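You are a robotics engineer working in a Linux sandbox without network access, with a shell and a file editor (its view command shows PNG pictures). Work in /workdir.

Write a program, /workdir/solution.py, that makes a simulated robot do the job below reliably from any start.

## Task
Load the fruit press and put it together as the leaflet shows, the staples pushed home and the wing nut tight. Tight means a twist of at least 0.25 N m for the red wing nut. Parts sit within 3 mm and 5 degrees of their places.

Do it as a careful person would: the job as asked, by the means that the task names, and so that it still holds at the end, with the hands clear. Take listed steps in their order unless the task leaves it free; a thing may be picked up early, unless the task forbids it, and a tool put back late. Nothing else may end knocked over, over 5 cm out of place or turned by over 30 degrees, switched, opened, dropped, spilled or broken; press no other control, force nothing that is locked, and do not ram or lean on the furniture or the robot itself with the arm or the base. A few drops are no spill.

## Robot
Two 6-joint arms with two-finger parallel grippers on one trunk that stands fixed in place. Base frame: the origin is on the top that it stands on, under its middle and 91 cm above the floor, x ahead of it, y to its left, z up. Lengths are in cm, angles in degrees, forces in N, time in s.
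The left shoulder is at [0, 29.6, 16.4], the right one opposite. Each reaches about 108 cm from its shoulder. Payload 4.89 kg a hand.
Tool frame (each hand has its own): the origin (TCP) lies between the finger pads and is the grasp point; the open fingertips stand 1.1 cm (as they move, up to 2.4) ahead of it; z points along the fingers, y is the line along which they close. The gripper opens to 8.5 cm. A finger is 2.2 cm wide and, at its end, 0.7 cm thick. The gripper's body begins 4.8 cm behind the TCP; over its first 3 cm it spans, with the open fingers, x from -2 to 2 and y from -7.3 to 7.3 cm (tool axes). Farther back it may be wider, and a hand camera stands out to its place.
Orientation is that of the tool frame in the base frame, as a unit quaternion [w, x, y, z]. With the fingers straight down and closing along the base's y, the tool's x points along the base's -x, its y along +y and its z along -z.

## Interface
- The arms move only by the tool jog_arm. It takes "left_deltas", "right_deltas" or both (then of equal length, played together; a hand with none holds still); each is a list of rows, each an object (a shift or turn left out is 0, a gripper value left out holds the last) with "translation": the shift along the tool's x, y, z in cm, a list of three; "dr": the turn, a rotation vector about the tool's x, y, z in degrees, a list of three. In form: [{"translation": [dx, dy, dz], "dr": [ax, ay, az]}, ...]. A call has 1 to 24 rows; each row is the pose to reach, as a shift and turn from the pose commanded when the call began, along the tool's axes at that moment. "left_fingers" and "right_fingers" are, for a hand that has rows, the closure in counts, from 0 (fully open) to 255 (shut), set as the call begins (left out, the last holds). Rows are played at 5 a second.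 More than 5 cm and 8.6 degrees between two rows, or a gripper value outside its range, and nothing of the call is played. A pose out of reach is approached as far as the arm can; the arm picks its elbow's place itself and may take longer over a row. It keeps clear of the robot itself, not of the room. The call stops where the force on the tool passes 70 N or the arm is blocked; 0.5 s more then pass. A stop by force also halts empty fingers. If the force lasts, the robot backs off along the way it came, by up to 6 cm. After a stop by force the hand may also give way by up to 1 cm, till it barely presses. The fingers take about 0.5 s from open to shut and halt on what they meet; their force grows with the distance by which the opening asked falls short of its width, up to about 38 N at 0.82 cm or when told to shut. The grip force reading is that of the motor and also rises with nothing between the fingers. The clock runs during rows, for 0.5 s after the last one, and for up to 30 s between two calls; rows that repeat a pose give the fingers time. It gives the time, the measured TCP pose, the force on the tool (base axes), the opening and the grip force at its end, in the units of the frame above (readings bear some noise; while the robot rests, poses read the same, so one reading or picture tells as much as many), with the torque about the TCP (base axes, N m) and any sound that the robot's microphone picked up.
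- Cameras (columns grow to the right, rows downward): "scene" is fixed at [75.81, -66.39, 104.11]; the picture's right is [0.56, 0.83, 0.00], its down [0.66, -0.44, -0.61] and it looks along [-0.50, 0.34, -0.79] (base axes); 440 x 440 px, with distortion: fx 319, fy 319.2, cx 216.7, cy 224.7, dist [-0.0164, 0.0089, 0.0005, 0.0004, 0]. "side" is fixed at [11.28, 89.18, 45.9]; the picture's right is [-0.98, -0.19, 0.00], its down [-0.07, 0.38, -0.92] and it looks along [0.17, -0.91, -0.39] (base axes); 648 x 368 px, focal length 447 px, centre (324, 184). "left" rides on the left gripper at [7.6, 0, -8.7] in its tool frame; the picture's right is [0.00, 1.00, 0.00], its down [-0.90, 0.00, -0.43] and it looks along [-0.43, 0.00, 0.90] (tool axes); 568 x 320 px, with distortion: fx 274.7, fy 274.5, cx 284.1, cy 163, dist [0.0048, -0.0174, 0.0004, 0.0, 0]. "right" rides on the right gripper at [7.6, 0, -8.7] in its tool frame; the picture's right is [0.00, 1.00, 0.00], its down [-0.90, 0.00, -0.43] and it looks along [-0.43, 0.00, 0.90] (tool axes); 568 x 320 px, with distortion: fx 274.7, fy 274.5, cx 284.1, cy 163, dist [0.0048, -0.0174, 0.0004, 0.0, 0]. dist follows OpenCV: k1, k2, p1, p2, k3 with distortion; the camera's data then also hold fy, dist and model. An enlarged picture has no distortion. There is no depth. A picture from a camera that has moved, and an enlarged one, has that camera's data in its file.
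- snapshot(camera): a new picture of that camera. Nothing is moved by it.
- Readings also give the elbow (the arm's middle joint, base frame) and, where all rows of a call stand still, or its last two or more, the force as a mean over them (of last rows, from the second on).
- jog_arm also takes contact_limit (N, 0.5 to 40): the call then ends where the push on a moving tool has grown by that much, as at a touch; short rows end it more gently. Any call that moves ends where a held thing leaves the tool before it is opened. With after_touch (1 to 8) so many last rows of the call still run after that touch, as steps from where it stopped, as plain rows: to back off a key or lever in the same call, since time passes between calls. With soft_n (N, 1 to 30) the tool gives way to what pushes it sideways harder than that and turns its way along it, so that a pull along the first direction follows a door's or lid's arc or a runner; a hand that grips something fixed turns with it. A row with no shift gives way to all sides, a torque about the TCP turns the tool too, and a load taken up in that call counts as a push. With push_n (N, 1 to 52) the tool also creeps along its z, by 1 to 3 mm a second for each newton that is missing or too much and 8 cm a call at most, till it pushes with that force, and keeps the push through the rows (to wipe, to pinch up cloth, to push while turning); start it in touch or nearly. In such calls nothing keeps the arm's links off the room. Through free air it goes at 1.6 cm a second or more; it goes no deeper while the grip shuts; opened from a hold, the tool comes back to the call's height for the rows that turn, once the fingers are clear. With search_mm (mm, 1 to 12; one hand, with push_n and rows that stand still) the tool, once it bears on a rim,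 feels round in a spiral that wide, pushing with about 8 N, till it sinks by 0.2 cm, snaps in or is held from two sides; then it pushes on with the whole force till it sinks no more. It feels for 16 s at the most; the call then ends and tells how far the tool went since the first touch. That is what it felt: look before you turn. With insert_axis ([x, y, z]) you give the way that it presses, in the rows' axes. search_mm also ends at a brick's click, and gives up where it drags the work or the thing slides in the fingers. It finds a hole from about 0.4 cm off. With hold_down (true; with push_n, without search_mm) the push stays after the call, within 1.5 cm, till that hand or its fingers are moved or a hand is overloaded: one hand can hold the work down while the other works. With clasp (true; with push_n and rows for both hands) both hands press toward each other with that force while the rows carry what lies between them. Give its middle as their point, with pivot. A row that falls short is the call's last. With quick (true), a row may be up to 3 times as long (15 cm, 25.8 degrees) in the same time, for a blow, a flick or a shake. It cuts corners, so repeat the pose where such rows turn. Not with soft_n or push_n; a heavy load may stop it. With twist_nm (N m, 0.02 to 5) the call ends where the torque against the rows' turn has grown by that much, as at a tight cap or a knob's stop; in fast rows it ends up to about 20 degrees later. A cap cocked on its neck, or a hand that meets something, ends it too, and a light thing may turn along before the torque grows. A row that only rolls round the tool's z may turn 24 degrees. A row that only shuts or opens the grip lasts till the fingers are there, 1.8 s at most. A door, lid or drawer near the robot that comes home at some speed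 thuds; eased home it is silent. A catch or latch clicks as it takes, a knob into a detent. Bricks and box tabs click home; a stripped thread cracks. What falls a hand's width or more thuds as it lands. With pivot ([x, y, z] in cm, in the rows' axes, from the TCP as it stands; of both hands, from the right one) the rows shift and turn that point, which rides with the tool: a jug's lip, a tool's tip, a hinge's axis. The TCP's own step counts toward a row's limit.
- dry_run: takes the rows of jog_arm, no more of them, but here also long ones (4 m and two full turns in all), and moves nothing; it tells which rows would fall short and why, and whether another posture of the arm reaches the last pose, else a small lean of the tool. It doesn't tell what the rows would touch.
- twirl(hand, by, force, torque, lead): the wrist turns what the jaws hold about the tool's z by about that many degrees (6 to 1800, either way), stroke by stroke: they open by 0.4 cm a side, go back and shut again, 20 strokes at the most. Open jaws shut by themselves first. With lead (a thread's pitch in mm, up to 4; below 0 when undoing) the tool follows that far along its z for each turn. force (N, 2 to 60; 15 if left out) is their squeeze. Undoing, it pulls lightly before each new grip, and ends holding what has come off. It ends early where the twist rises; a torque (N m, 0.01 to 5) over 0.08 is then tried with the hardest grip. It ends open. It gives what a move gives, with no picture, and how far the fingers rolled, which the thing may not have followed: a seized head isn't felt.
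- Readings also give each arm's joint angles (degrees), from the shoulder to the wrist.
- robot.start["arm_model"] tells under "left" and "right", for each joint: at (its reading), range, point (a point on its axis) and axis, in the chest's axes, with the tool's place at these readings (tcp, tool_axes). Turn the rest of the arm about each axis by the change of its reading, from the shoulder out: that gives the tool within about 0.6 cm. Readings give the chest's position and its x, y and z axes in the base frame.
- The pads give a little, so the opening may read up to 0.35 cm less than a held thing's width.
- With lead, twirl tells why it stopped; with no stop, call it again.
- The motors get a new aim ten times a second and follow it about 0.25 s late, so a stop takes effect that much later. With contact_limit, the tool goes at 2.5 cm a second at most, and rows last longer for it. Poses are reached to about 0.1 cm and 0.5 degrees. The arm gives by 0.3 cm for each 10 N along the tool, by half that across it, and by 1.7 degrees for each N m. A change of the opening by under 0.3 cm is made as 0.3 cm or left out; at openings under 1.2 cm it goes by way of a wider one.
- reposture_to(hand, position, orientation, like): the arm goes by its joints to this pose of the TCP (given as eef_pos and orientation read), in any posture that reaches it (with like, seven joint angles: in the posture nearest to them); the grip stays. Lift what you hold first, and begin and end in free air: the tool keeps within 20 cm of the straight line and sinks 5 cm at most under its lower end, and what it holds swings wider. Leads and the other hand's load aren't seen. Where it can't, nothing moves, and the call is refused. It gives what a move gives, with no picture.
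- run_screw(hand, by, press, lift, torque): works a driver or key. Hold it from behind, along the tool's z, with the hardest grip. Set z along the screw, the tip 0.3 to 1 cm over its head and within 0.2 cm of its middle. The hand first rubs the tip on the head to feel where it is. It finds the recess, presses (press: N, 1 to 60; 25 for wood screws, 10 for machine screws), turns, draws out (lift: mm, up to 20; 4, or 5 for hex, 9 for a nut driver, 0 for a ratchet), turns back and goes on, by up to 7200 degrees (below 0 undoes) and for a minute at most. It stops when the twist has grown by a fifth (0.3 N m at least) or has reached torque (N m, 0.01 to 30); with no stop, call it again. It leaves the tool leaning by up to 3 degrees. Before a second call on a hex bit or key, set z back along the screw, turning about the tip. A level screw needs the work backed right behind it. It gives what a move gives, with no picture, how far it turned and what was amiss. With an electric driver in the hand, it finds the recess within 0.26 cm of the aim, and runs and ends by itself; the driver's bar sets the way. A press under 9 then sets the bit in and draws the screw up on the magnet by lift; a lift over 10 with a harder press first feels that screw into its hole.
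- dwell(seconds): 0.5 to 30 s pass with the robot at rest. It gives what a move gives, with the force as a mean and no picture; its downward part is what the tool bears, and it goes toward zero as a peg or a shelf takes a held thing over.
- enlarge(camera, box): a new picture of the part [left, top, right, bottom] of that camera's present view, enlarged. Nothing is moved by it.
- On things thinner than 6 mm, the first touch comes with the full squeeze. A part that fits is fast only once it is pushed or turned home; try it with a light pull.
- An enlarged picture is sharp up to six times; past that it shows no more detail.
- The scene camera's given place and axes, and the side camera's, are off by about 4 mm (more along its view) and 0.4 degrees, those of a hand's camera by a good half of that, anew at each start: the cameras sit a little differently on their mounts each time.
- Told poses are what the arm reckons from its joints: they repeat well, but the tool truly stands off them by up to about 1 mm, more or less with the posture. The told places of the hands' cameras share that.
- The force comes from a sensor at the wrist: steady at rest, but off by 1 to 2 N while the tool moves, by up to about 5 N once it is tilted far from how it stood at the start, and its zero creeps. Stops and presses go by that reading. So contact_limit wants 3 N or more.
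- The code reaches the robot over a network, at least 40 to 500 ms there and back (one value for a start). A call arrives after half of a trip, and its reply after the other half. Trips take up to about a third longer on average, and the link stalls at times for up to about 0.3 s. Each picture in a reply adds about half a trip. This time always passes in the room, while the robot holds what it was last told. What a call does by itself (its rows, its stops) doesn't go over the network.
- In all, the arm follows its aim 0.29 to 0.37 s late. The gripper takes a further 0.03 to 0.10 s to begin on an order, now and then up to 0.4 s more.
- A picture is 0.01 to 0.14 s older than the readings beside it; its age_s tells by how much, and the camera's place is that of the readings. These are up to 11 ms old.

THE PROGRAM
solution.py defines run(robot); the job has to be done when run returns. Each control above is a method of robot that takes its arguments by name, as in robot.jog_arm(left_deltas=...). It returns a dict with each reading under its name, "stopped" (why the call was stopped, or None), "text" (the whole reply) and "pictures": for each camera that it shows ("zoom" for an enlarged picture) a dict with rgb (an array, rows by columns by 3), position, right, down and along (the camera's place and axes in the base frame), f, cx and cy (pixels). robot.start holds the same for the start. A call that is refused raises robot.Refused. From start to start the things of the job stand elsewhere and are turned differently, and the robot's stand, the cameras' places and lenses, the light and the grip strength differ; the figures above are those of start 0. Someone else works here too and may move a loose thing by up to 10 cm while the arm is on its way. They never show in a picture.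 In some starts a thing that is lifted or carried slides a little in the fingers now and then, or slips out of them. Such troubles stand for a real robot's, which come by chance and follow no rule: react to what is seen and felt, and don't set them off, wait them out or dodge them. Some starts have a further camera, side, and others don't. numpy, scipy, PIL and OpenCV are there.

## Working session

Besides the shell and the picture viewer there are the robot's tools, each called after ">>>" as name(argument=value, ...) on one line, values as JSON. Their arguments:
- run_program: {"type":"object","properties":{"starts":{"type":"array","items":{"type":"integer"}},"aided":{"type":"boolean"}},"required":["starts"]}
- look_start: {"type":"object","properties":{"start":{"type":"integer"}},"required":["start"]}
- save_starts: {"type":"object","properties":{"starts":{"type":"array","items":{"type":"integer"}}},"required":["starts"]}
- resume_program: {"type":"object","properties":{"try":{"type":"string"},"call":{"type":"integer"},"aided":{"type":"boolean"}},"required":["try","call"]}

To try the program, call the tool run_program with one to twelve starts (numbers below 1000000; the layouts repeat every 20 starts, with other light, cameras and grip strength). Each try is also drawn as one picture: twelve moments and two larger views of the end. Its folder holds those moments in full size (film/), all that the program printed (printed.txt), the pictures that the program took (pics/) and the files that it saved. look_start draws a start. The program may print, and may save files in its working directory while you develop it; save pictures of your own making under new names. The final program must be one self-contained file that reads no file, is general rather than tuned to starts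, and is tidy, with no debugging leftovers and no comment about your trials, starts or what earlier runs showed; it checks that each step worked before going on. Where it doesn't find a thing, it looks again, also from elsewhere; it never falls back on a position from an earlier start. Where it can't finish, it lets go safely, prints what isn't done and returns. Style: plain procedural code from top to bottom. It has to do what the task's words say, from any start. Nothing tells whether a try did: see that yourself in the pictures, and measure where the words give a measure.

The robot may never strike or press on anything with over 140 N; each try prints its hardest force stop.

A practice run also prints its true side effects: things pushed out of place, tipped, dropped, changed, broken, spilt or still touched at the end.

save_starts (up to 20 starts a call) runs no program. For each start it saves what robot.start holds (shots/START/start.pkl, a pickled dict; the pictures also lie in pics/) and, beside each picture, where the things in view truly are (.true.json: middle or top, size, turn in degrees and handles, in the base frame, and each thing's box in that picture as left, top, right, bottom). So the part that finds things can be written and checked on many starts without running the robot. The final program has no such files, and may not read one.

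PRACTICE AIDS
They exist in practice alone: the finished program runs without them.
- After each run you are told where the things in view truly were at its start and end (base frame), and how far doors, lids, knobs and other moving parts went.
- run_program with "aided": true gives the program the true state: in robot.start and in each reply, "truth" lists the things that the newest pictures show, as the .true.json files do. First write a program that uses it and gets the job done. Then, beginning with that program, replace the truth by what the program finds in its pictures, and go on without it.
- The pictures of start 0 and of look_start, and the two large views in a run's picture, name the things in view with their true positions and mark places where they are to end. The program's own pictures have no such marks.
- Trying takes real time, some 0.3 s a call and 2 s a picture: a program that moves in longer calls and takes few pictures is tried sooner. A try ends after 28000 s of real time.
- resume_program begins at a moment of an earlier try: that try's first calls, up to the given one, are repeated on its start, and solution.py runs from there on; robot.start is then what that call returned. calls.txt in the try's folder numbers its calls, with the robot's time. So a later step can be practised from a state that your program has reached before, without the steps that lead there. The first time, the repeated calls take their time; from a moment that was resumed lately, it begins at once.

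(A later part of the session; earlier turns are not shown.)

View /workdir/v/a.png

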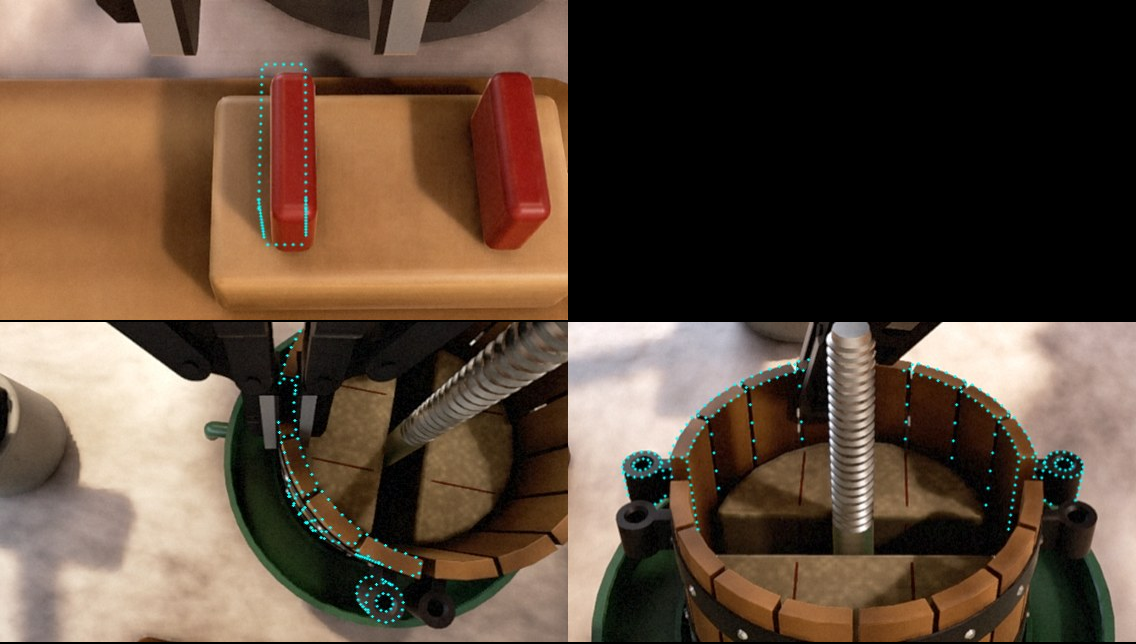

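```bash
cd /workdir; wc -l src/* tools/*; cat src/10_geometry.py src/20_shapes.py
```

```text
    56 src/10_geometry.py
   166 src/20_shapes.py
   118 src/30_robot.py
   163 src/40_vision.py
   123 src/45_finding.py
   189 src/50_motion.py
   273 src/55_looking.py
   208 src/60_planning.py
   260 src/70_handling.py
   155 src/80_job.py
    73 tools/ba.py
     3 tools/build.py
   112 tools/debug.py
    56 tools/dev.py
     0 tools/dims.json
     6 tools/j.py
    24 tools/kin_test.py
     3 tools/lg.sh
    46 tools/lib0.py
    79 tools/lib1.py
    10 tools/measure.py
     5 tools/mk.sh
    15 tools/mont.py
     4 tools/show.py
    10 tools/sub.py
    16 tools/t_stock.py
  2173 total
"""Loads the fruit press and puts it together in the order of its leaflet.

Lengths are in cm, angles in degrees, forces in N; poses are 4 x 4 matrices in the base frame.
The press frame has its origin under the spindle, x along the basket's seam and the spout at -y.
"""
import cv2
import numpy as np
from numpy.linalg import inv, norm
from scipy.spatial.transform import Rotation


# ---------------------------------------------------------------- poses

def frame(axes=np.eye(3), origin=(0, 0, 0)):
    pose = np.eye(4)
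    pose[:3, :3], pose[:3, 3] = axes, origin
    return pose


def shift(x=0.0, y=0.0, z=0.0):
    return frame(origin=(x, y, z))


def turn(x=0.0, y=0.0, z=0.0):
    """The pose that is turned by this rotation vector."""
    return frame(cv2.Rodrigues(np.radians([x, y, z]).astype(float))[0])


def rotation_vector(pose):
    return Rotation.from_matrix(pose[:3, :3]).as_rotvec(degrees=True)


def moved(pose, points):
    return np.asarray(points, float) @ pose[:3, :3].T + pose[:3, 3]


def unit(vectors):
    return vectors / (norm(vectors, axis=-1, keepdims=True) + 1e-9)


def yaw_of(pose):
    return np.degrees(np.arctan2(pose[1, 0] - pose[0, 1], pose[0, 0] + pose[1, 1]))


def tilt_of(pose):
    return np.degrees(np.arccos(np.clip(pose[2, 2], -1, 1)))


def wrapped(angle, period=360.0):
    return (angle + period / 2) % period - period / 2


def turned_about(pose, point, vector):
    """The pose after a turn by a rotation vector (base axes) about a point."""
    return shift(*point) @ turn(*vector) @ shift(*-np.asarray(point)) @ pose


# ---------------------------------------------------------------- shapes
# A shape holds convex solids (rows of face planes) and samples of its edges (rows of point,
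# direction, the normals of both faces, 1 where the edge shows only as an outline, and its rounding).

def arc(radius, first=0.0, last=360.0, count=24, centre=(0, 0)):
    angles = np.radians(np.linspace(first, last, count, endpoint=last - first != 360))
    return np.c_[np.cos(angles), np.sin(angles)] * radius + centre


def rectangle(x0, x1, y0, y1):
    return np.array([[x0, y0], [x1, y0], [x1, y1], [x0, y1]], float)


def segment(radius, flat, count=13):
    angle = np.degrees(np.arcsin(flat / radius))
    return arc(radius, angle, 180 - angle, count)


def side_normals(outline):
    along = unit(np.roll(outline, -1, axis=0) - outline)
    return np.c_[along[:, 1], -along[:, 0], np.zeros(len(outline))]


def solid(outline, low, high):
    normals = side_normals(outline)
    sides = np.c_[normals, -(normals[:, :2] * outline).sum(1)]
    return np.vstack([sides, [0, 0, 1, -high], [0, 0, -1, low]])


def edge(start, end, first, second, outline_only=0, spacing=0.4):
    start, end = np.array(start, float), np.array(end, float)
    count = max(1, int(round(norm(end - start) / spacing)))
    points = start + (end - start) * ((np.arange(count) + 0.5) / count)[:, None]
    return np.c_[points, np.tile(np.r_[unit(end - start), first, second, outline_only, 0], (count, 1))]


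def rim(outline, height, facing=1, closed=True, spacing=0.4):
    """The edges of an outline at one height, between a level face and the sides."""
    pairs = zip(outline, np.roll(outline, -1, axis=0), side_normals(outline))
    rows = [edge([*a, height], [*b, height], (0, 0, facing), n, 0, spacing) for a, b, n in pairs]
    return np.vstack(rows if closed else rows[:-1])


def uprights(outline, low, high, spacing=0.4):
    normals = side_normals(outline)
    corners = zip(outline, np.roll(normals, 1, axis=0), normals)
    return np.vstack([edge([*p, low], [*p, high], a, b, a @ b > 0.8, spacing) for p, a, b in corners])


def prism(outline, low, high, spacing=0.4):
    edges = [rim(outline, high, 1, True, spacing), rim(outline, low, -1, True, spacing), uprights(outline, low, high, spacing)]
    return {'solids': [solid(outline, low, high)], 'edges': np.vstack(edges)}


def rounded(shape, radius):
    shape['edges'][:, 13] = radius
    shape['edges'][:, 12] = np.maximum(shape['edges'][:, 12], radius > 0.15)
    return shape


def marks(*edges):
    return {'solids': [], 'edges': np.vstack(edges)}


def bulk(*solids):
    return {'solids': list(solids), 'edges': np.zeros((0, 14))}


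def hole(radius, height, centre=(0, 0), count=16):
    edges = rim(arc(radius, count=count, centre=centre), height, spacing=0.3)
    edges[:, 9:12] = (0, 0, 1)
    return marks(edges)


def placed(pose, shape):
    edges = shape['edges'].copy()
    edges[:, :3] = moved(pose, edges[:, :3])
    for column in (3, 6, 9):
        edges[:, column:column + 3] = edges[:, column:column + 3] @ pose[:3, :3].T
    return {'solids': [planes @ inv(pose) for planes in shape['solids']], 'edges': edges}


def depth_outside(planes, points):
    """How far the points are outside a convex solid at least; negative inside it."""
    return (points @ planes[:, :3].T + planes[:, 3]).max(-1)


def joined(*shapes):
    """One shape from several, without the edges that are buried in it."""
    solids = [planes for shape in shapes for planes in shape['solids']]
    edges = np.vstack([shape['edges'] for shape in shapes])
    for planes in solids:
        edges = edges[depth_outside(planes, edges[:, :3]) > -0.08]
    low, high = edges[:, :3].min(0), edges[:, :3].max(0)
    return {'solids': solids, 'edges': edges, 'middle': (low + high) / 2, 'reach': norm(high - low) / 2}


def slab(length, width, corner):
    """The outline of a rectangle with round corners."""
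    x, y = length / 2 - corner, width / 2 - corner
    return np.vstack([arc(corner, 90 * i, 90 * i + 90, 3, centre) for i, centre in enumerate([(x, y), (-x, y), (-x, -y), (x, -y)])])


FLOOR, SPINDLE_TOP, SPINDLE_RADIUS = 4.0, 19.0, 0.8
PAN_RADIUS, PAN_RIM = 10.83, 5.52
WALL_INNER, WALL_OUTER, WALL_TOP = 6.23, 6.91, 8.5
LUG_X, LUG_Y, LUG_TOP = 8.2, 1.1, 7.47
PIN_LENGTH = 2.2
BOARD_TOP = 1.2
ACROSS_X = frame([[0, 0, 1], [1, 0, 0], [0, 1, 0]])


def pan_shape():
    outer, inner = arc(PAN_RADIUS + 0.02, count=48), arc(PAN_RADIUS - 0.5, count=48)
    ring = [hole(radius, FLOOR + 0.38, count=48) for radius in (7.21, 7.65)]
    wall = [solid(np.vstack([arc(PAN_RADIUS, a, a + 22.5, 2), arc(PAN_RADIUS - 0.4, a, a + 22.5, 2)[::-1]]), FLOOR, PAN_RIM)
            for a in np.arange(0, 360, 22.5)]
    tabs = [marks(rim(rectangle(a, b, -0.13, 0.13), FLOOR + 0.4, spacing=0.15)) for a, b in ((6.0, 7.2), (-7.2, -6.0))]
    spout = [edge((x, -11.2, 3.6), (x, -12.8, 3.6), (0, 0, 1), (0, 0, 1), 0, 0.2) for x in (-0.55, 0.55)]
    spindle = arc(SPINDLE_RADIUS + 0.015, count=16)
    return joined(bulk(solid(arc(PAN_RADIUS, count=16), 0, FLOOR), *wall, solid(rectangle(-0.6, 0.6, -13.3, -10), 1.5, 3.6)),
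                  marks(rim(outer, PAN_RIM, spacing=0.7), rim(inner, PAN_RIM, spacing=0.7), *spout), *ring, *tabs,
                  bulk(solid(spindle, FLOOR, SPINDLE_TOP - 0.15)), marks(uprights(spindle, FLOOR + 0.5, SPINDLE_TOP - 0.3, 0.5)),
                  hole(0.63, SPINDLE_TOP), marks(edge((-1, 0, 0), (1, 0, 0), (0, 0, -1), (0, 0, -1))))


def half_shape():
    inner, outer, hoop = segment(WALL_INNER + 0.02, 0.35, 17), segment(WALL_OUTER + 0.02, 0.37, 17), segment(7.08, 0.4, 17)
    wall = np.vstack([outer, inner[::-1]])
    staves = [solid(np.array([hoop[i], hoop[i + 2], inner[i + 2], inner[i]]), 0, WALL_TOP) for i in range(0, 16, 2)]
    hoops = np.vstack([rim(hoop, height, closed=False, spacing=0.6) for height in (1.48, 3.05, 6.0, 7.55)])
    hoops[:, 6:9] = hoops[:, 9:12]
    gaps = []
    for i in range(2, 16, 2):
        inward = np.r_[-unit(inner[i]), 0]
        gaps += [edge([*inner[i], WALL_TOP], [*outer[i], WALL_TOP], (0, 0, 1), (0, 0, 1), 0, 0.3),
                 edge([*inner[i], 0.3], [*inner[i], WALL_TOP - 0.3], inward, inward, 0, 1.0)]
    lugs = []
    for x in (-LUG_X, LUG_X):
        lugs += [prism(arc(0.75, count=16, centre=(x, LUG_Y)), 5.93, LUG_TOP), hole(0.35, LUG_TOP, (x, LUG_Y), 10)]
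    return joined(bulk(*staves), marks(rim(wall, WALL_TOP), rim(wall, 0, -1), uprights(wall, 0, WALL_TOP), hoops, *gaps), *lugs)


def leaflet_shape():
    profile = np.array([[-9.65, 0], [9.65, 0], [9.65, 26.5]])
    return joined(placed(ACROSS_X, prism(profile, -21, 21, 1.0)))


SHAPES = {
    'pan': pan_shape(),
    'bag': joined(rounded(prism(segment(5.74, 1.02), 0, 5.18), 0.14)),
    'half': half_shape(),
    'staple': joined(rounded(prism(rectangle(-0.5, 0.5, -1.8, 1.8), PIN_LENGTH, 4.8, 0.2), 0.28),
                     *[prism(arc(0.3, count=12, centre=(0, y)), 0, PIN_LENGTH, 0.25) for y in (-LUG_Y, LUG_Y)]),
    'moon': joined(prism(segment(6.02, 0.91), 0, 1.17), rounded(prism(rectangle(-4.02, 4.02, 2.5, 3.84), 1.17, 2.77), 0.1)),
    'block': joined(rounded(prism(rectangle(-1.1, 1.1, -4.3, 4.3), 0, 2.4), 0.14)),
    'plate': joined(prism(arc(4.34, count=32), 0, 0.8), prism(arc(1.73), 0.8, 2.38), hole(0.87, 2.38)),
    'washer': joined(prism(arc(1.83), 0, 0.39), hole(0.89, 0.39)),
    'nut': joined(prism(arc(1.83, count=8), 0, 2.98), hole(0.83, 2.98, count=12),
                  *[rounded(prism(rectangle(x, x + 3.3, -0.7, 0.7), 1.2, 2.98), 0.4) for x in (1.5, -4.8)]),
    'board': joined(prism(slab(27, 29, 1.3), 0, BOARD_TOP, 0.8)),
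    'holder': joined(prism(rectangle(-2.1, 2.1, -2.5, 2.5), -0.4, PIN_LENGTH, 0.8)),
    'leaflet': leaflet_shape(),
    'unseen': joined(prism(rectangle(14, 90, -70, 70), 0, 20, 50), prism(rectangle(56, 90, -32, 32), 20, 29, 50)),
}
```

```bash
cd /workdir; cat src/30_robot.py src/40_vision.py
```

```text
# ---------------------------------------------------------------- the robot's body

SIDE = {'left': -1, 'right': 1}
OTHER = {'left': 'right', 'right': 'left'}
SHOULDER = {}
JOINT_RANGE = np.array([[-168, -90, 12, -62, 20, -172], [168, 108, 161, 268, 160, 172]])
OPEN = 8.53
DOWN = turn(y=180)
CAMERA = frame(np.array([[0, 1, 0], [-0.9028, 0, -0.43], [-0.43, 0, 0.9028]]).T, (7.6, 0, -8.68))
GRIPPERS = {}


def joints_for(hand, tool):
    """The joint angles that give this pose with the elbow up, or None."""
    side, pointing = SIDE[hand], tool[:3, 2]
    wrist = tool[:3, 3] - 24.2 * pointing - SHOULDER[hand]
    if np.hypot(*wrist[:2]) < 15:
        return None
    heading = np.arctan2(wrist[1], wrist[0]) - np.arcsin(side * 13.4 / np.hypot(*wrist[:2]))
    ahead, leftward = np.array([np.cos(heading), np.sin(heading), 0]), np.array([-np.sin(heading), np.cos(heading), 0])
    link = unit(np.cross(pointing, leftward))
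    out, up = (wrist - 10 * link) @ ahead, wrist[2] - 10 * link[2]
    cosine = (out ** 2 + up ** 2 - 42.5 ** 2 - 39.2 ** 2) / (2 * 42.5 * 39.2)
    if abs(cosine) > 1:
        return None
    elbow = np.arccos(cosine)
    lift = np.arctan2(out, up) - np.arctan2(39.2 * np.sin(elbow), 42.5 + 39.2 * cosine)
    return np.degrees([side * heading, lift, elbow, lift + elbow + np.pi / 2 - np.arctan2(link @ ahead, link[2]),
                       np.pi / 2 - side * np.arcsin(pointing @ leftward),
                       -side * np.arctan2(-link @ tool[:3, 1], -link @ tool[:3, 0])])


def link_poses(hand, joints):
    side = SIDE[hand]
    column = shift(*SHOULDER[hand]) @ turn(z=side * joints[0])
    upper = column @ turn(y=joints[1])
    fore = upper @ shift(z=42.5) @ turn(y=joints[2])
    wrist = fore @ shift(z=39.2) @ turn(y=-joints[3])
    tool = wrist @ shift(10, 13.4 * side) @ turn(x=side * (90 - joints[4])) @ shift(z=-24.2) @ turn(z=-side * joints[5]) @ DOWN
    return column, upper, fore, wrist, tool


def arm_balls(hand, joints):
    """Balls (x, y, z, radius) that fill the arm: its base and upper arm, its forearm, and its wrist."""
    side = SIDE[hand]
    column, upper, fore, wrist, tool = link_poses(hand, joints)

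    def balls(pose, radius, points):
        return np.c_[moved(pose, points), np.full(len(points), radius)]

    inner = [balls(column, 7.6, [(0, 0, -16)]), balls(column, 6.2, [(0, 0, -10), (0, 0, -6), (0, 0, -2), (0, 0, 2)]),
             balls(upper, 6.3, [(0, side * y, z) for y in (7, 11, 15) for z in (0, 42.5)]),
             balls(upper, 5.4, [(0, side * 13.8, z) for z in np.arange(4, 41, 4)])]
    middle = [balls(fore, 6.0, [(0, side, 0)]), balls(fore, 4.2, [(0, side * 0.7, z) for z in np.arange(4, 40, 3.5)])]
    outer = [balls(wrist, 4.3, [(0, -side, 0), (0, side * 6, 0), (-1, side * 13.4, 0), (4, side * 13.4, 0)]),
             balls(tool, 4.3, [(0, 0, z) for z in (-26, -22, -18, -15)])]
    return np.vstack(inner), np.vstack(middle), np.vstack(outer)


def fingertip(gap):
    """How far the fingertips stand ahead of the TCP at this opening."""
    return np.sqrt(5.71 ** 2 - (gap / 2 - 0.5) ** 2) - 3.26


def gripper_shape(gap):
    key = round(float(gap), 1)
    if key not in GRIPPERS:
        pad, tip, angle = key / 2, fingertip(key), 0.8 * (1 - key / OPEN)
        knuckle_y, knuckle_z = 3.2 + 3.3 * np.cos(angle) + 0.37 * np.sin(angle), 3.3 * np.sin(angle) - 0.37 * np.cos(angle) - 8.4
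        finger = [(pad, tip), (pad + 0.7, tip), (pad + 1.25, tip - 1.1), (pad + 1.4, tip - 3.8), (pad, tip - 3.8)]
        links = [(pad, tip - 3.9), (pad + 1.5, tip - 3.8), (pad + 3.1, tip - 4.3), (knuckle_y + 0.7, knuckle_z + 0.3),
                 (knuckle_y + 0.5, knuckle_z - 0.8), (3.2, -9.0)]
        knee = [(pad + 0.1, tip - 4.6), (pad + 1.3, tip - 5.3), (1.9, -8.0), (0.6, -7.4)]
        pieces = [prism(rectangle(-2, 2, -2.4, 2.4), -9.8, -4.8, 0.8), prism(arc(4.0, count=12), -14.2, -9.4, 1.0),
                  prism(rectangle(-5.7, -2, -1.8, 1.8), -11.6, -7.6, 0.8)]
        for outline, width in ((finger, 1.1), (links, 1.45), (knee, 1.95)):
            for mirror in (1, -1):
                hull = cv2.convexHull(np.float32(outline) * np.float32([mirror, 1]))[:, 0].astype(float)
                pieces.append(placed(ACROSS_X, prism(hull, -width, width, 0.5)))
        GRIPPERS[key] = joined(*pieces, prism(rectangle(6.5, 10.3, -2.3, 2.3), -12.4, -7.9, 0.8))
    return GRIPPERS[key]


def distance_to(shape, pose, points, radii=0.0, limit=3.0):
    """The least distance from a shape to balls or points, counted up to a limit."""
    local, radii = moved(inv(pose), points), np.broadcast_to(radii, len(points))
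    near = norm(local - shape['middle'], axis=1) < shape['reach'] + limit + radii
    if not near.any():
        return limit
    return min(limit, *[(depth_outside(planes, local[near]) - radii[near]).min() for planes in shape['solids']])


def distance_between(shape, pose, things, limit=3.0):
    """The least distance from a shape to other things, given as pairs of shape and pose."""
    points, middle, least = moved(pose, shape['edges'][:, :3]), moved(pose, shape['middle']), limit
    for other, place in things:
        if norm(moved(place, other['middle']) - middle) < shape['reach'] + other['reach'] + least:
            least = distance_to(other, place, points, limit=least)
            least = distance_to(shape, pose, moved(place, other['edges'][:, :3]), limit=least)
    return least


def ball_distance(first, second):
    return (norm(first[:, None, :3] - second[:, :3], axis=2) - first[:, None, 3] - second[:, 3]).min()


def body_room(hand, joints, gap, other_joints):
    """How far this arm keeps from itself and from the other arm; negative where its joints don't allow it."""
    if joints is None or (joints < JOINT_RANGE[0]).any() or (joints > JOINT_RANGE[1]).any():
        return -9.0
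    inner, middle, outer = arm_balls(hand, joints)
    other_hand = np.c_[moved(link_poses(OTHER[hand], other_joints)[4], [(0, 0, -5), (6, 0, -10)]), (8, 5)]
    others = np.vstack([*arm_balls(OTHER[hand], other_joints), other_hand])
    around = np.vstack([inner, middle, others])
    return min(ball_distance(outer, inner), ball_distance(np.vstack([middle, outer, inner[-10:]]), others) - 1,
               distance_to(gripper_shape(gap), link_poses(hand, joints)[4], around[:, :3], around[:, 3]))


# ---------------------------------------------------------------- pictures and edge fitting

MOUNT = {'left': np.eye(4), 'right': np.eye(4)}


def view_of(picture, hand, blockers=()):
    """A picture without distortion, with its camera; blockers are solids that may hide things in it."""
    rgb, f = picture['rgb'], float(picture['f'])
    centre = np.array([picture['cx'], picture['cy']]) - 0.5
    if 'dist' in picture:
        given = np.array([[f, 0, centre[0]], [0, picture.get('fy', f), centre[1]], [0, 0, 1]])
        wanted = np.array([[f, 0, centre[0]], [0, f, centre[1]], [0, 0, 1]])
        maps = cv2.initUndistortRectifyMap(given, np.array(picture['dist'], float), None, wanted, rgb.shape[1::-1], cv2.CV_32FC1)
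        rgb = cv2.remap(rgb, *maps, cv2.INTER_CUBIC, borderMode=cv2.BORDER_REPLICATE)
    left, _, right = np.linalg.svd(np.c_[picture['right'], picture['down'], picture['along']])
    red, green, blue = np.moveaxis(np.log(rgb.astype(np.float32) + 20), 2, 0)
    return {'hand': hand, 'told': frame(left @ right, picture['position']), 'f': f, 'centre': centre, 'rgb': rgb,
            'tones': np.dstack([(red + green + blue) / 3, 1.5 * (red - green), 1.2 * (green - blue)]),
            'slopes': {}, 'blockers': list(blockers)}


def camera_of(view):
    return view['told'] @ MOUNT[view['hand']]


def projected(view, points):
    local = moved(inv(camera_of(view)), points)
    depth = np.maximum(local[..., 2], 0.5)
    return local[..., :2] * (view['f'] / depth)[..., None] + view['centre'], depth


def in_picture(view, pixels, border=3):
    return ((pixels > border) & (pixels < np.array(view['rgb'].shape[1::-1]) - 1 - border)).all(-1)


def sampled(image, pixels):
    return cv2.remap(image, pixels.astype(np.float32), None, cv2.INTER_LINEAR, borderMode=cv2.BORDER_REPLICATE)


def slopes_of(view, blur):
    """The tones' slopes along columns and rows, scaled so that a sharp step reads its own height."""
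    level = int(np.clip(round(2 * np.log2(max(blur, 1.0))), 0, 6))
    if level not in view['slopes']:
        sigma = 2 ** (level / 2)
        soft = cv2.GaussianBlur(view['tones'], (0, 0), sigma)
        scale = 2.5 * np.hypot(sigma, 1.0) / 8
        view['slopes'][level] = [cv2.Sobel(soft, -1, 1 - i, i, scale=scale) for i in (0, 1)]
    return view['slopes'][level]


def hidden(points, eye, solids):
    """Which points have one of the solids between them and the eye."""
    towards = eye - points
    starts = points + 0.2 * unit(towards)
    found = np.zeros(len(points), bool)
    for planes in solids:
        offset = starts @ planes[:, :3].T + planes[:, 3] + 0.04
        speed = towards @ planes[:, :3].T
        crossing = -offset / np.where(np.abs(speed) < 1e-9, 1e-9, speed)
        enter = np.where(speed < 0, crossing, 0).max(1)
        leave = np.where(speed >= 0, crossing, 1).min(1)
        found |= np.maximum(enter, 0) < np.minimum(leave, 1)
    return found


def facing_edges(shape, eye):
    """The edges of a shape that show from an eye, given in the shape's frame."""
    edges = shape['edges']
    towards = unit(eye - edges[:, :3])
    first, second = (edges[:, 6:9] * towards).sum(1), (edges[:, 9:12] * towards).sum(1)
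    shown = np.where(edges[:, 12] > 0, first * second < 0, np.maximum(first, second) > 0.05)
    shown &= np.abs((edges[:, 3:6] * towards).sum(1)) < 0.97
    if len(shape['solids']) > 1:
        shown[shown] = ~hidden(edges[shown, :3], eye, shape['solids'])
    corner, beside = edges[:, 6:9] + edges[:, 9:12], unit(np.cross(edges[:, 3:6], towards))
    outward = np.where((first * second < 0)[:, None], beside * np.sign((beside * corner).sum(1))[:, None], unit(corner))
    inset = corner / (1 + (edges[:, 6:9] * edges[:, 9:12]).sum(1, keepdims=True))
    return np.c_[edges[:, :3] + edges[:, 13:] * (outward - inset), edges[:, 3:]][shown]


def visible_edges(shape, pose, view, blockers):
    eye = camera_of(view)[:3, 3]
    edges = facing_edges(shape, moved(inv(pose), eye))
    points = moved(pose, edges[:, :3])
    inside = in_picture(view, projected(view, points)[0])
    edges, points = edges[inside], points[inside]
    ray = moved(pose, shape['middle']) + np.linspace(0, 1, 40)[:, None] * (eye - moved(pose, shape['middle']))
    near = [planes for planes in list(blockers) + view['blockers'] if depth_outside(planes, ray).min() < shape['reach']]
    return edges[~hidden(points, eye, near)]


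def edge_matches(view, pose, edges, span):
    """Looks across each edge sample for the picture's edge, up to span cm to either side.

    Gives the offsets (cm), their strengths (0 to 1), the points, and the direction in which each point has to move.
    """
    points = moved(pose, edges[:, :3])
    pixels, depth = projected(view, points)
    along = unit(projected(view, points + 0.05 * edges[:, 3:6] @ pose[:3, :3].T)[0] - pixels)
    across = np.c_[-along[:, 1], along[:, 0]]
    scale = view['f'] / depth
    reach = np.maximum(span * scale, 2.0)
    steps = np.linspace(-1, 1, 21)
    probes = pixels[:, None] + (reach[:, None] * steps)[..., None] * across[:, None]
    by_column, by_row = (sampled(slope, probes) for slope in slopes_of(view, 0.16 * np.median(reach)))
    rise = norm(by_column * across[:, None, :1] + by_row * across[:, None, 1:], axis=2)
    drift = norm(by_column * along[:, None, :1] + by_row * along[:, None, 1:], axis=2)
    clean = np.maximum(rise - 1.2 * drift, 0)[:, 1:-1]
    strength = clean ** 2 / (clean ** 2 + 0.09 ** 2) * ((rise[:, 1:-1] >= rise[:, :-2]) & (rise[:, 1:-1] > rise[:, 2:]))
    best = (strength * (clean + 0.1) ** 0.3 * np.exp(-1.5 * steps[1:-1] ** 2)).argmax(1)
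    rows = np.arange(len(best))
    before, peak, after = (rise[rows, best + i] for i in range(3))
    fine = np.clip(0.5 * (before - after) / np.minimum(before - 2 * peak + after, -1e-6), -0.5, 0.5)
    offset = (steps[best + 1] + 0.1 * fine) * reach / scale
    direction = np.c_[across, -(across * (pixels - view['centre'])).sum(1) / view['f']] @ camera_of(view)[:3, :3].T
    return offset, strength[rows, best], points, direction


LOOSE = np.array([3, 3, 3, 30, 30, 30.0])
UPRIGHT = np.array([3, 3, 3, 0.01, 0.01, 30.0])
LEVEL = np.array([3, 3, 0.001, 0.01, 0.01, 30.0])
SPANS = (1.0, 0.7, 0.5, 0.35, 0.25, 0.18, 0.15)


def fitted(shape, pose, views, blockers=(), slack=LOOSE, spans=SPANS, axes=np.eye(3), calibrate=False):
    """Moves a shape until its edges lie on those in the views; gives the pose and how well they agree (0 to 1).

    slack is how far it may well be off, in shifts and turns along the given axes. With calibrate, the mounts
    of the hands' cameras are fitted along with it.
    """
    hands = sorted({view['hand'] for view in views}) if calibrate else []
    slack = np.concatenate([slack] + [np.full(6, 0.5)] * len(hands))
    total = np.zeros(len(slack))
    for number, span in enumerate(spans):
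        if number % 3 == 0:
            shown = [(view, visible_edges(shape, pose, view, blockers)) for view in views]
        middle = moved(pose, shape['middle'])
        offsets, strengths, rows = [np.zeros(0)], [np.zeros(0)], [np.zeros((0, len(slack)))]
        for view, edges in shown:
            if len(edges) < 4:
                continue
            offset, strength, points, direction = edge_matches(view, pose, edges, span)
            row = np.zeros((len(offset), len(slack)))
            row[:, :6] = np.c_[direction @ axes, np.radians(np.cross(points - middle, direction) @ axes)]
            if calibrate:
                camera, column = camera_of(view), 6 + 6 * hands.index(view['hand'])
                lever = np.cross(points - camera[:3, 3], direction)
                row[:, column:column + 6] = -np.c_[direction @ camera[:3, :3], np.radians(lever @ camera[:3, :3])]
            offsets.append(offset), strengths.append(strength), rows.append(row)
        offset, strength, row = np.concatenate(offsets), np.concatenate(strengths), np.vstack(rows)
        step = np.zeros(len(slack))
        for scale in (span, 0.5 * span, 0.3 * span):
            weight = strength / (1 + ((offset - row @ step) / scale) ** 2) ** 2 / span ** 2
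            normal = row.T @ (row * weight[:, None]) + np.diag(slack ** -2.0)
            step = np.linalg.solve(normal, row.T @ (weight * offset) - total / slack ** 2)
        total += step
        pose = shift(*axes @ step[:3]) @ turned_about(pose, middle, axes @ step[3:6])
        for i, hand in enumerate(hands):
            MOUNT[hand] = MOUNT[hand] @ shift(*step[6 + 6 * i:9 + 6 * i]) @ turn(*step[9 + 6 * i:12 + 6 * i])
    agreement = strength * np.exp(-((offset - row @ step) / 0.12) ** 2)
    return pose, agreement.sum() / (len(agreement) + 15)
```

```bash
cd /workdir; cat src/45_finding.py src/50_motion.py
```

```text
# ---------------------------------------------------------------- finding things in wide views

CELL, LAYER, LAYERS, BINS = 0.4, 0.6, 21, 8
CORNER, CELLS, RIM = np.array([0.0, -62.0]), (190, 310), 60

# Hue with its spread, and the range of saturation.
COLOURS = {'green': (132, 30, 0.3, 3), 'pale': (61, 15, 0.33, 0.7), 'wood': (48, 14, 0.55, 1.3), 'brown': (35, 10, 0.6, 1.4),
           'red': (8, 16, 0.9, 4), 'yellow': (72, 14, 0.7, 3), 'any': (0, 9999, -1, 9)}

# How many there are, their colour, the angle after which they repeat, how far they may lean, and how they can lie.
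KINDS = {
    'pan': (1, 'green', 360, 0, [turn()]),
    'leaflet': (1, 'any', 360, 0, [turn()]),
    'board': (2, 'any', 180, 0, [turn()]),
    'plate': (1, 'red', 0, 30, [turn(), turn(x=180)]),
    'nut': (1, 'red', 180, 15, [turn(), turn(x=180)]),
    'washer': (1, 'yellow', 0, 15, [turn()]),
    'staple': (2, 'red', 360, 0, [turn(), turn(y=90)]),
    'moon': (2, 'wood', 360, 30, [turn(), turn(x=163)]),
    'bag': (2, 'pale', 360, 30, [turn(), turn(x=90), turn(x=-90)]),
    'half': (2, 'wood', 360, 30, [turn(), turn(x=-90), turn(x=90)]),
    'block': (2, 'brown', 180, 15, [turn(), turn(y=90), turn(x=90)]),
}


def likeness(tones, colour):
    hue, spread, low, high = COLOURS[colour]
    off = wrapped(np.degrees(np.arctan2(tones[..., 2], tones[..., 1])) - hue) / spread
    saturation = np.hypot(tones[..., 1], tones[..., 2])
    return np.clip(1 + np.minimum(saturation - low, high - saturation) / (0.25 * abs(low)), 0, 1) / (1 + off ** 4)


def cue_maps(view):
    """For each pixel: how near it is to an edge in each level direction and in any, and how like each colour it is."""
    by_column, by_row = slopes_of(view, 1.0)
    xx, yy, xy = (by_column ** 2).sum(2), (by_row ** 2).sum(2), (by_column * by_row).sum(2)
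    rise, angle = np.hypot(xx - yy, 2 * xy) ** 0.5, np.arctan2(2 * xy, xx - yy) / 2
    pixels = np.dstack(np.meshgrid(*map(np.arange, rise.shape[::-1])))
    across = np.dstack([np.cos(angle), np.sin(angle)])
    crest = (rise >= sampled(rise, pixels + across)) & (rise >= sampled(rise, pixels - across))
    strength = crest * rise ** 3 / (rise ** 3 + 0.11 ** 3)
    normal = np.dstack([across, -(across * (pixels - view['centre'])).sum(2) / view['f']]) @ camera_of(view)[:3, :3].T
    heading = np.degrees(np.arctan2(normal[..., 1], normal[..., 0]))
    maps = np.dstack([strength * np.clip(1.5 - np.abs(wrapped(heading - 180 * b / BINS, 180)) / 20, 0, 1) for b in range(BINS)])
    maps = cv2.GaussianBlur(cv2.dilate(maps.astype(np.float32), np.ones((3, 3))), (0, 0), 1.1)
    maps = np.maximum(maps - 0.7 * cv2.blur(maps.mean(2), (15, 15))[..., None], 0)
    tones = cv2.GaussianBlur(view['tones'], (0, 0), 0.8)
    return (np.dstack([maps, maps.max(2)] + [likeness(tones, colour) for colour in COLOURS]) * view['free'][..., None]).astype(np.float32)


def cue_volume(views):
    """By height, cue and place over the table: how well the views agree on that cue there (0 to 255)."""
    total = np.zeros((LAYERS, 4, *CELLS, 4), np.float32)
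    for view in views:
        maps = [np.ascontiguousarray(part) for part in np.split(cue_maps(view), 4, axis=2)]
        lens = np.array([[view['f'], 0, view['centre'][0]], [0, view['f'], view['centre'][1]], [0, 0, 1]])
        for layer in range(LAYERS):
            warp = lens @ inv(camera_of(view))[:3] @ [[0, CELL, CORNER[0]], [CELL, 0, CORNER[1]], [0, 0, layer * LAYER], [0, 0, 1]]
            ahead = warp[2, 0] * np.arange(CELLS[1]) + warp[2, 1] * np.arange(CELLS[0])[:, None] + warp[2, 2]
            weight = cv2.merge([(np.clip((75 - ahead) / 25, 0, 1) * (ahead > 5)).astype(np.float32)] * 4)
            for part, sums in zip(maps, total[layer]):
                sums += weight * cv2.warpPerspective(part, warp, CELLS[::-1], flags=cv2.INTER_LINEAR | cv2.WARP_INVERSE_MAP)
    total *= 255 / (total[:, 3:, :, :, 3:] + 0.5)
    cues = total.astype(np.uint8).transpose(0, 1, 4, 2, 3).reshape(LAYERS, 16, *CELLS)
    return np.pad(cues, [(0, 0), (0, 0), (RIM, RIM), (RIM, RIM)])


def upper_edges(shape, pose, count):
    """Some edges that show from above, and points on the faces just inside them."""
    edges = placed(pose, {'solids': [], 'edges': facing_edges(shape, moved(inv(pose), (0, 0, 200)))})['edges']
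    edges = edges[(np.maximum(edges[:, 8], edges[:, 11]) > 0.5) & (edges[:, 2] < LAYER * LAYERS)]
    edges = edges[np.linspace(0, len(edges) - 1, min(len(edges), count)).astype(int)]
    return edges, edges[:, :3] - 0.35 * unit((edges[:, 6:9] + edges[:, 9:12]) * (1, 1, 0))


def postures(kind, rests):
    """The ways in which a kind may lie and lean, before its turn about the vertical."""
    shape, lean = SHAPES[kind], KINDS[kind][3]
    leans = [turn(*xy) for angle in range(15, lean + 1, 15) for xy in arc(angle, count=4 + angle // 5)]
    bases = {'staple': (0, BOARD_TOP, 1.6), 'washer': (0, BOARD_TOP, 2.0), 'pan': (0,), 'board': (0,), 'leaflet': (0,)}
    for rest in rests:
        for leaning, base in [(turn(), base) for base in bases.get(kind, (0, BOARD_TOP))] + [(leaning, 0) for leaning in leans]:
            pose = leaning @ rest @ shift(*-shape['middle'])
            yield shift(z=base - moved(pose, shape['edges'][:, :3])[:, 2].min()) @ pose, 1 - tilt_of(leaning) / 400


def summed(volume, points, cues):
    """For each place over the table, the mean of the cues at these points around it."""
    total = np.zeros(CELLS, np.uint16)
    cells = np.clip((points / (CELL, CELL, LAYER)).round().astype(int) + (RIM, RIM, 0), 0, (2 * RIM, 2 * RIM, LAYERS - 1))
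    for (i, j, layer), cue in zip(cells, np.broadcast_to(cues, len(cells))):
        total += volume[layer, cue, i:i + CELLS[0], j:j + CELLS[1]]
    return total.astype(np.float32) / np.float32(255 * len(cells))


def likely_poses(volume, kind, count, rests):
    """The poses at which a kind agrees best with the volume: a few for each of the best places."""
    shape, colour, poses, maps = SHAPES[kind], BINS + 1 + list(COLOURS).index(KINDS[kind][1]), [], []
    for posture, odds in postures(kind, rests):
        edges, inside = upper_edges(shape, posture, int(30 + 4 * shape['reach']))
        best, best_yaw = np.zeros(CELLS, np.float32), np.zeros(CELLS, np.float32)
        for yaw in np.arange(0, KINDS[kind][2] or 1, 9 if shape['reach'] < 12 else 3):
            bins = ((np.degrees(np.arctan2(edges[:, 3], -edges[:, 4])) + yaw) * BINS / 180).round().astype(int) % BINS
            score = summed(volume, moved(turn(z=yaw), edges[:, :3]), np.where(np.abs(edges[:, 5]) < 0.6, bins, BINS))
            score *= 0.25 + summed(volume, moved(turn(z=yaw), inside[::3]), colour)
            np.copyto(best_yaw, yaw, where=score > best)
            np.maximum(best, score, out=best)
        poses.append((posture, best_yaw))
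        maps.append(best * odds)
    maps, found = np.array(maps), []
    overall = maps.max(0)
    for _ in range(count):
        i, j = np.unravel_index(overall.argmax(), CELLS)
        first = np.maximum((i - 5, j - 5), 0)
        around, group = maps[:, first[0]:i + 6, first[1]:j + 6], []
        for number in np.argsort(-around.max((1, 2)))[:3]:
            cell = first + np.unravel_index(around[number].argmax(), around.shape[1:])
            group.append(shift(*CORNER + cell * CELL) @ turn(z=poses[number][1][tuple(cell)]) @ poses[number][0])
        found.append((overall[i, j], group))
        overall[max(i - 7, 0):i + 8, max(j - 7, 0):j + 8] = 0
    return found

# ---------------------------------------------------------------- moving

READING = {}
THINGS = {}
HELD = {}
POLE = joined(prism(arc(4.6, count=10), 0, 7.5, 1.5), prism(rectangle(-8, 8.2, -2.8, 2.8), 7, 10.5, 1.0),
              placed(shift(0, 0, 9) @ turn(y=-14), prism(arc(2.6, count=8), 0, 70, 2.0)))
LOW_AIR = joined(prism(rectangle(14, 90, -62, 62), 0, 8.0, 50))


class Trouble(Exception):
    """A step didn't go as it should; it may be tried again."""


def noted(reply):
    READING.update({key: value for key, value in reply.items() if key != 'pictures'})
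    return reply


def tool_pose(hand):
    w, x, y, z = READING[hand + '_orientation']
    return frame(Rotation.from_quat([x, y, z, w]).as_matrix(), READING[hand + '_eef_pos'])


def joints_now(hand):
    return np.delete(np.array(READING[hand + '_joint angles'], float), 2)


def gap_now(hand):
    return float(np.clip(READING[hand + '_finger_gap'], 0, OPEN))


def force_now(hand):
    return np.array(READING[hand + '_contact_force'], float)


def obstacles(*left_out):
    """Shapes and poses of all that stands about, but for the things that are named or held."""
    held = [grip['name'] for grip in HELD.values()]
    return [(POLE, np.eye(4))] + [(SHAPES[thing['kind']], thing['pose']) for name, thing in THINGS.items()
                                  if name not in left_out and name not in held]


def solids_of(things):
    return [planes @ inv(pose) for shape, pose in things for planes in shape['solids']]


def hand_room(tool, gap, things, load=None):
    """How far the gripper and its load (shape and pose in the tool frame) keep from the table and the things."""
    room = 3.0
    for shape, pose in [(gripper_shape(gap), tool)] + ([(load[0], tool @ load[1])] if load else []):
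        room = min(moved(pose, shape['edges'][:, :3])[:, 2].min(), distance_between(shape, pose, things, room))
    return room


def arm_room(hand, joints, gap, things, other_joints, load=None):
    """How far the arm keeps from the table and the things, and arm and load from the robot itself."""
    room = body_room(hand, joints, gap, other_joints)
    if room < 0:
        return room
    balls = np.vstack(arm_balls(hand, joints)[1:])
    if load:
        own = np.vstack([arm_balls(hand, joints)[0], *arm_balls(OTHER[hand], other_joints)])
        room = distance_to(load[0], link_poses(hand, joints)[4] @ load[1], own[:, :3], own[:, 3], room)
    return min(room, (balls[:, 2] - balls[:, 3]).min(),
               *[distance_to(shape, pose, balls[:, :3], balls[:, 3], room) for shape, pose in things])


def room_at(hand, joints, gap, things, load=None):
    room = arm_room(hand, joints, gap, things, joints_now(OTHER[hand]), load)
    return room if room < 0 else min(room, hand_room(link_poses(hand, joints)[4], gap, things, load))


def load_of(hand):
    return (SHAPES[THINGS[HELD[hand]['name']]['kind']], HELD[hand]['pose']) if hand in HELD else None


def line(start, end, step=4.5, angle=8.0):
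    """Poses along the straight way from one pose to another."""
    way, vector = end[:3, 3] - start[:3, 3], rotation_vector(inv(start) @ end)
    count = int(max(1, np.ceil(norm(way) / step), np.ceil(norm(vector) / angle)))
    return [shift(*way * part) @ start @ turn(*vector * part) for part in np.arange(1, count + 1) / count]


def play(robot, hand, poses, gap=None, **options):
    """Takes the tool through the poses; gives the reason for a stop, or None."""
    if gap is not None:
        options[hand + '_fingers'] = int(np.clip(round(255 * (1 - gap / OPEN)), 0, 255))
    base = tool_pose(hand)
    for first in range(0, len(poses), 20):
        steps = [inv(base) @ pose for pose in poses[first:first + 20]]
        options[hand + '_deltas'] = [{'translation': s[:3, 3].tolist(), 'dr': rotation_vector(s).tolist()} for s in steps]
        stopped = noted(robot.jog_arm(**options))['stopped']
        if stopped:
            return stopped
        base = base @ steps[-1]
    return None


def glide(robot, hand, goal, step=3.0, **options):
    return play(robot, hand, line(tool_pose(hand), goal, step) + [goal], **options)


def set_fingers(robot, hand, gap):
    play(robot, hand, [tool_pose(hand)] * 3, gap)
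    return gap_now(hand)


def joint_way(hand, stations):
    """Joint angles along straight joint moves through the stations, close enough to serve as rows."""
    fine = [a + (b - a) * part for a, b in zip(stations, stations[1:])
            for part in np.linspace(0, 1, int(np.abs(b - a).max() / 0.7) + 2)[1:]]
    way, last, before = [], link_poses(hand, stations[0])[4], stations[0]
    for joints in fine:
        if len(line(last, link_poses(hand, joints)[4], 4.6, 8.0)) > 1 or np.abs(joints - (way or stations[:1])[-1]).max() > 12:
            way.append(before)
            last = link_poses(hand, before)[4]
        before = joints
    return way + [stations[-1]]


def searched_way(first, last, clear, passable):
    """Joint stations from first to last, found by growing a tree of clear moves from either end, or None."""
    dice, trees = np.random.default_rng(int(READING['time'])), [[[first]], [[last]]]
    for attempt in range(500):
        tree = trees[attempt % 2]
        via = tree[dice.integers(len(tree))][-1] + dice.normal(size=6) * (25, 14, 14, 18, 12, 35) * dice.uniform(0.3, 1.3)
        if link_poses('left', via)[4][2, 2] > 0.2 or not clear(via):
            continue
        ways = []
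        for tree in trees:
            nearest = sorted(tree, key=lambda way: norm((way[-1] - via) * (1, 1, 1, 0.5, 0.5, 0.2)))[:2]
            ways.append(next((way + [via] for way in nearest if passable([way[-1], via])), None))
            tree += ways[-1:] if ways[-1] else []
        if all(ways):
            return ways[0] + ways[1][-2::-1]
    return None


def route(hand, goal, gap, search=False):
    """Poses that take the hand to the goal clear of everything and above all that is loose, or None."""
    start, things, load = tool_pose(hand), obstacles() + [(LOW_AIR, np.eye(4))], load_of(hand)
    first, last = joints_now(hand), joints_for(hand, goal)
    if last is None:
        return None
    ends = [(pose[:3, 3], room_at(hand, joints, gap, things, load)) for pose, joints in ((start, first), (goal, last))]

    def raised(pose, height):
        return joints_for(hand, shift(z=max(0, height - pose[2, 3])) @ pose)

    def clear(joints):
        point = link_poses(hand, joints)[4][:3, 3]
        needed = min(2.0, *[room - 0.15 + 0.15 * norm(point - end) for end, room in ends])
        return room_at(hand, joints, gap, things, load) >= needed

    def passable(stations):
        way = joint_way(hand, stations)
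        return all(clear(joints) for joints in way[2::4] + way[::4] + way[1::2])

    detours = [[]] + [[raised(start, height), raised(goal, height)] for height in (18, 24, 30, 36, 43)]
    for height in (32, 42):
        hub = np.array([(first[0] + last[0]) / 2, -5, 88 - height / 2, 83 - height / 2, 90, (first[5] + last[5]) / 2])
        detours.append([raised(start, height), hub, raised(goal, height)])
        detours.append([raised(start, height), np.r_[first[0], hub[1:]], np.r_[last[0], hub[1:]], raised(goal, height)])
    ways = ([first, *detour, last] for detour in detours if all(joints is not None for joints in detour))
    stations = next(filter(passable, ways), None) or (search and searched_way(first, last, clear, passable))
    return [link_poses(hand, joints)[4] for joints in joint_way(hand, stations)] if stations else None


def travel(robot, hand, goal, gap=None):
    """Moves the hand through free air."""
    poses = route(hand, goal, gap or gap_now(hand), True)
    if poses is None:
        raise Trouble('there is no clear way for the %s arm' % hand)
    stopped = play(robot, hand, poses + [poses[-1]], gap)
    if not stopped and norm((goal - tool_pose(hand))[:3, 3]) > 0.15:
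        stopped = glide(robot, hand, goal)
    if stopped or norm((goal - tool_pose(hand))[:3, 3]) > 0.6:
        raise Trouble('the %s arm fell short' % hand)


def parked_joints(hand, heading):
    return np.array([-heading, -20, 100, 80, 90, -heading / 2])


def park(robot, hand, heading=60):
    if np.abs(joints_now(hand) - parked_joints(hand, heading))[:3].max() > 3:
        travel(robot, hand, link_poses(hand, parked_joints(hand, heading))[4])
```

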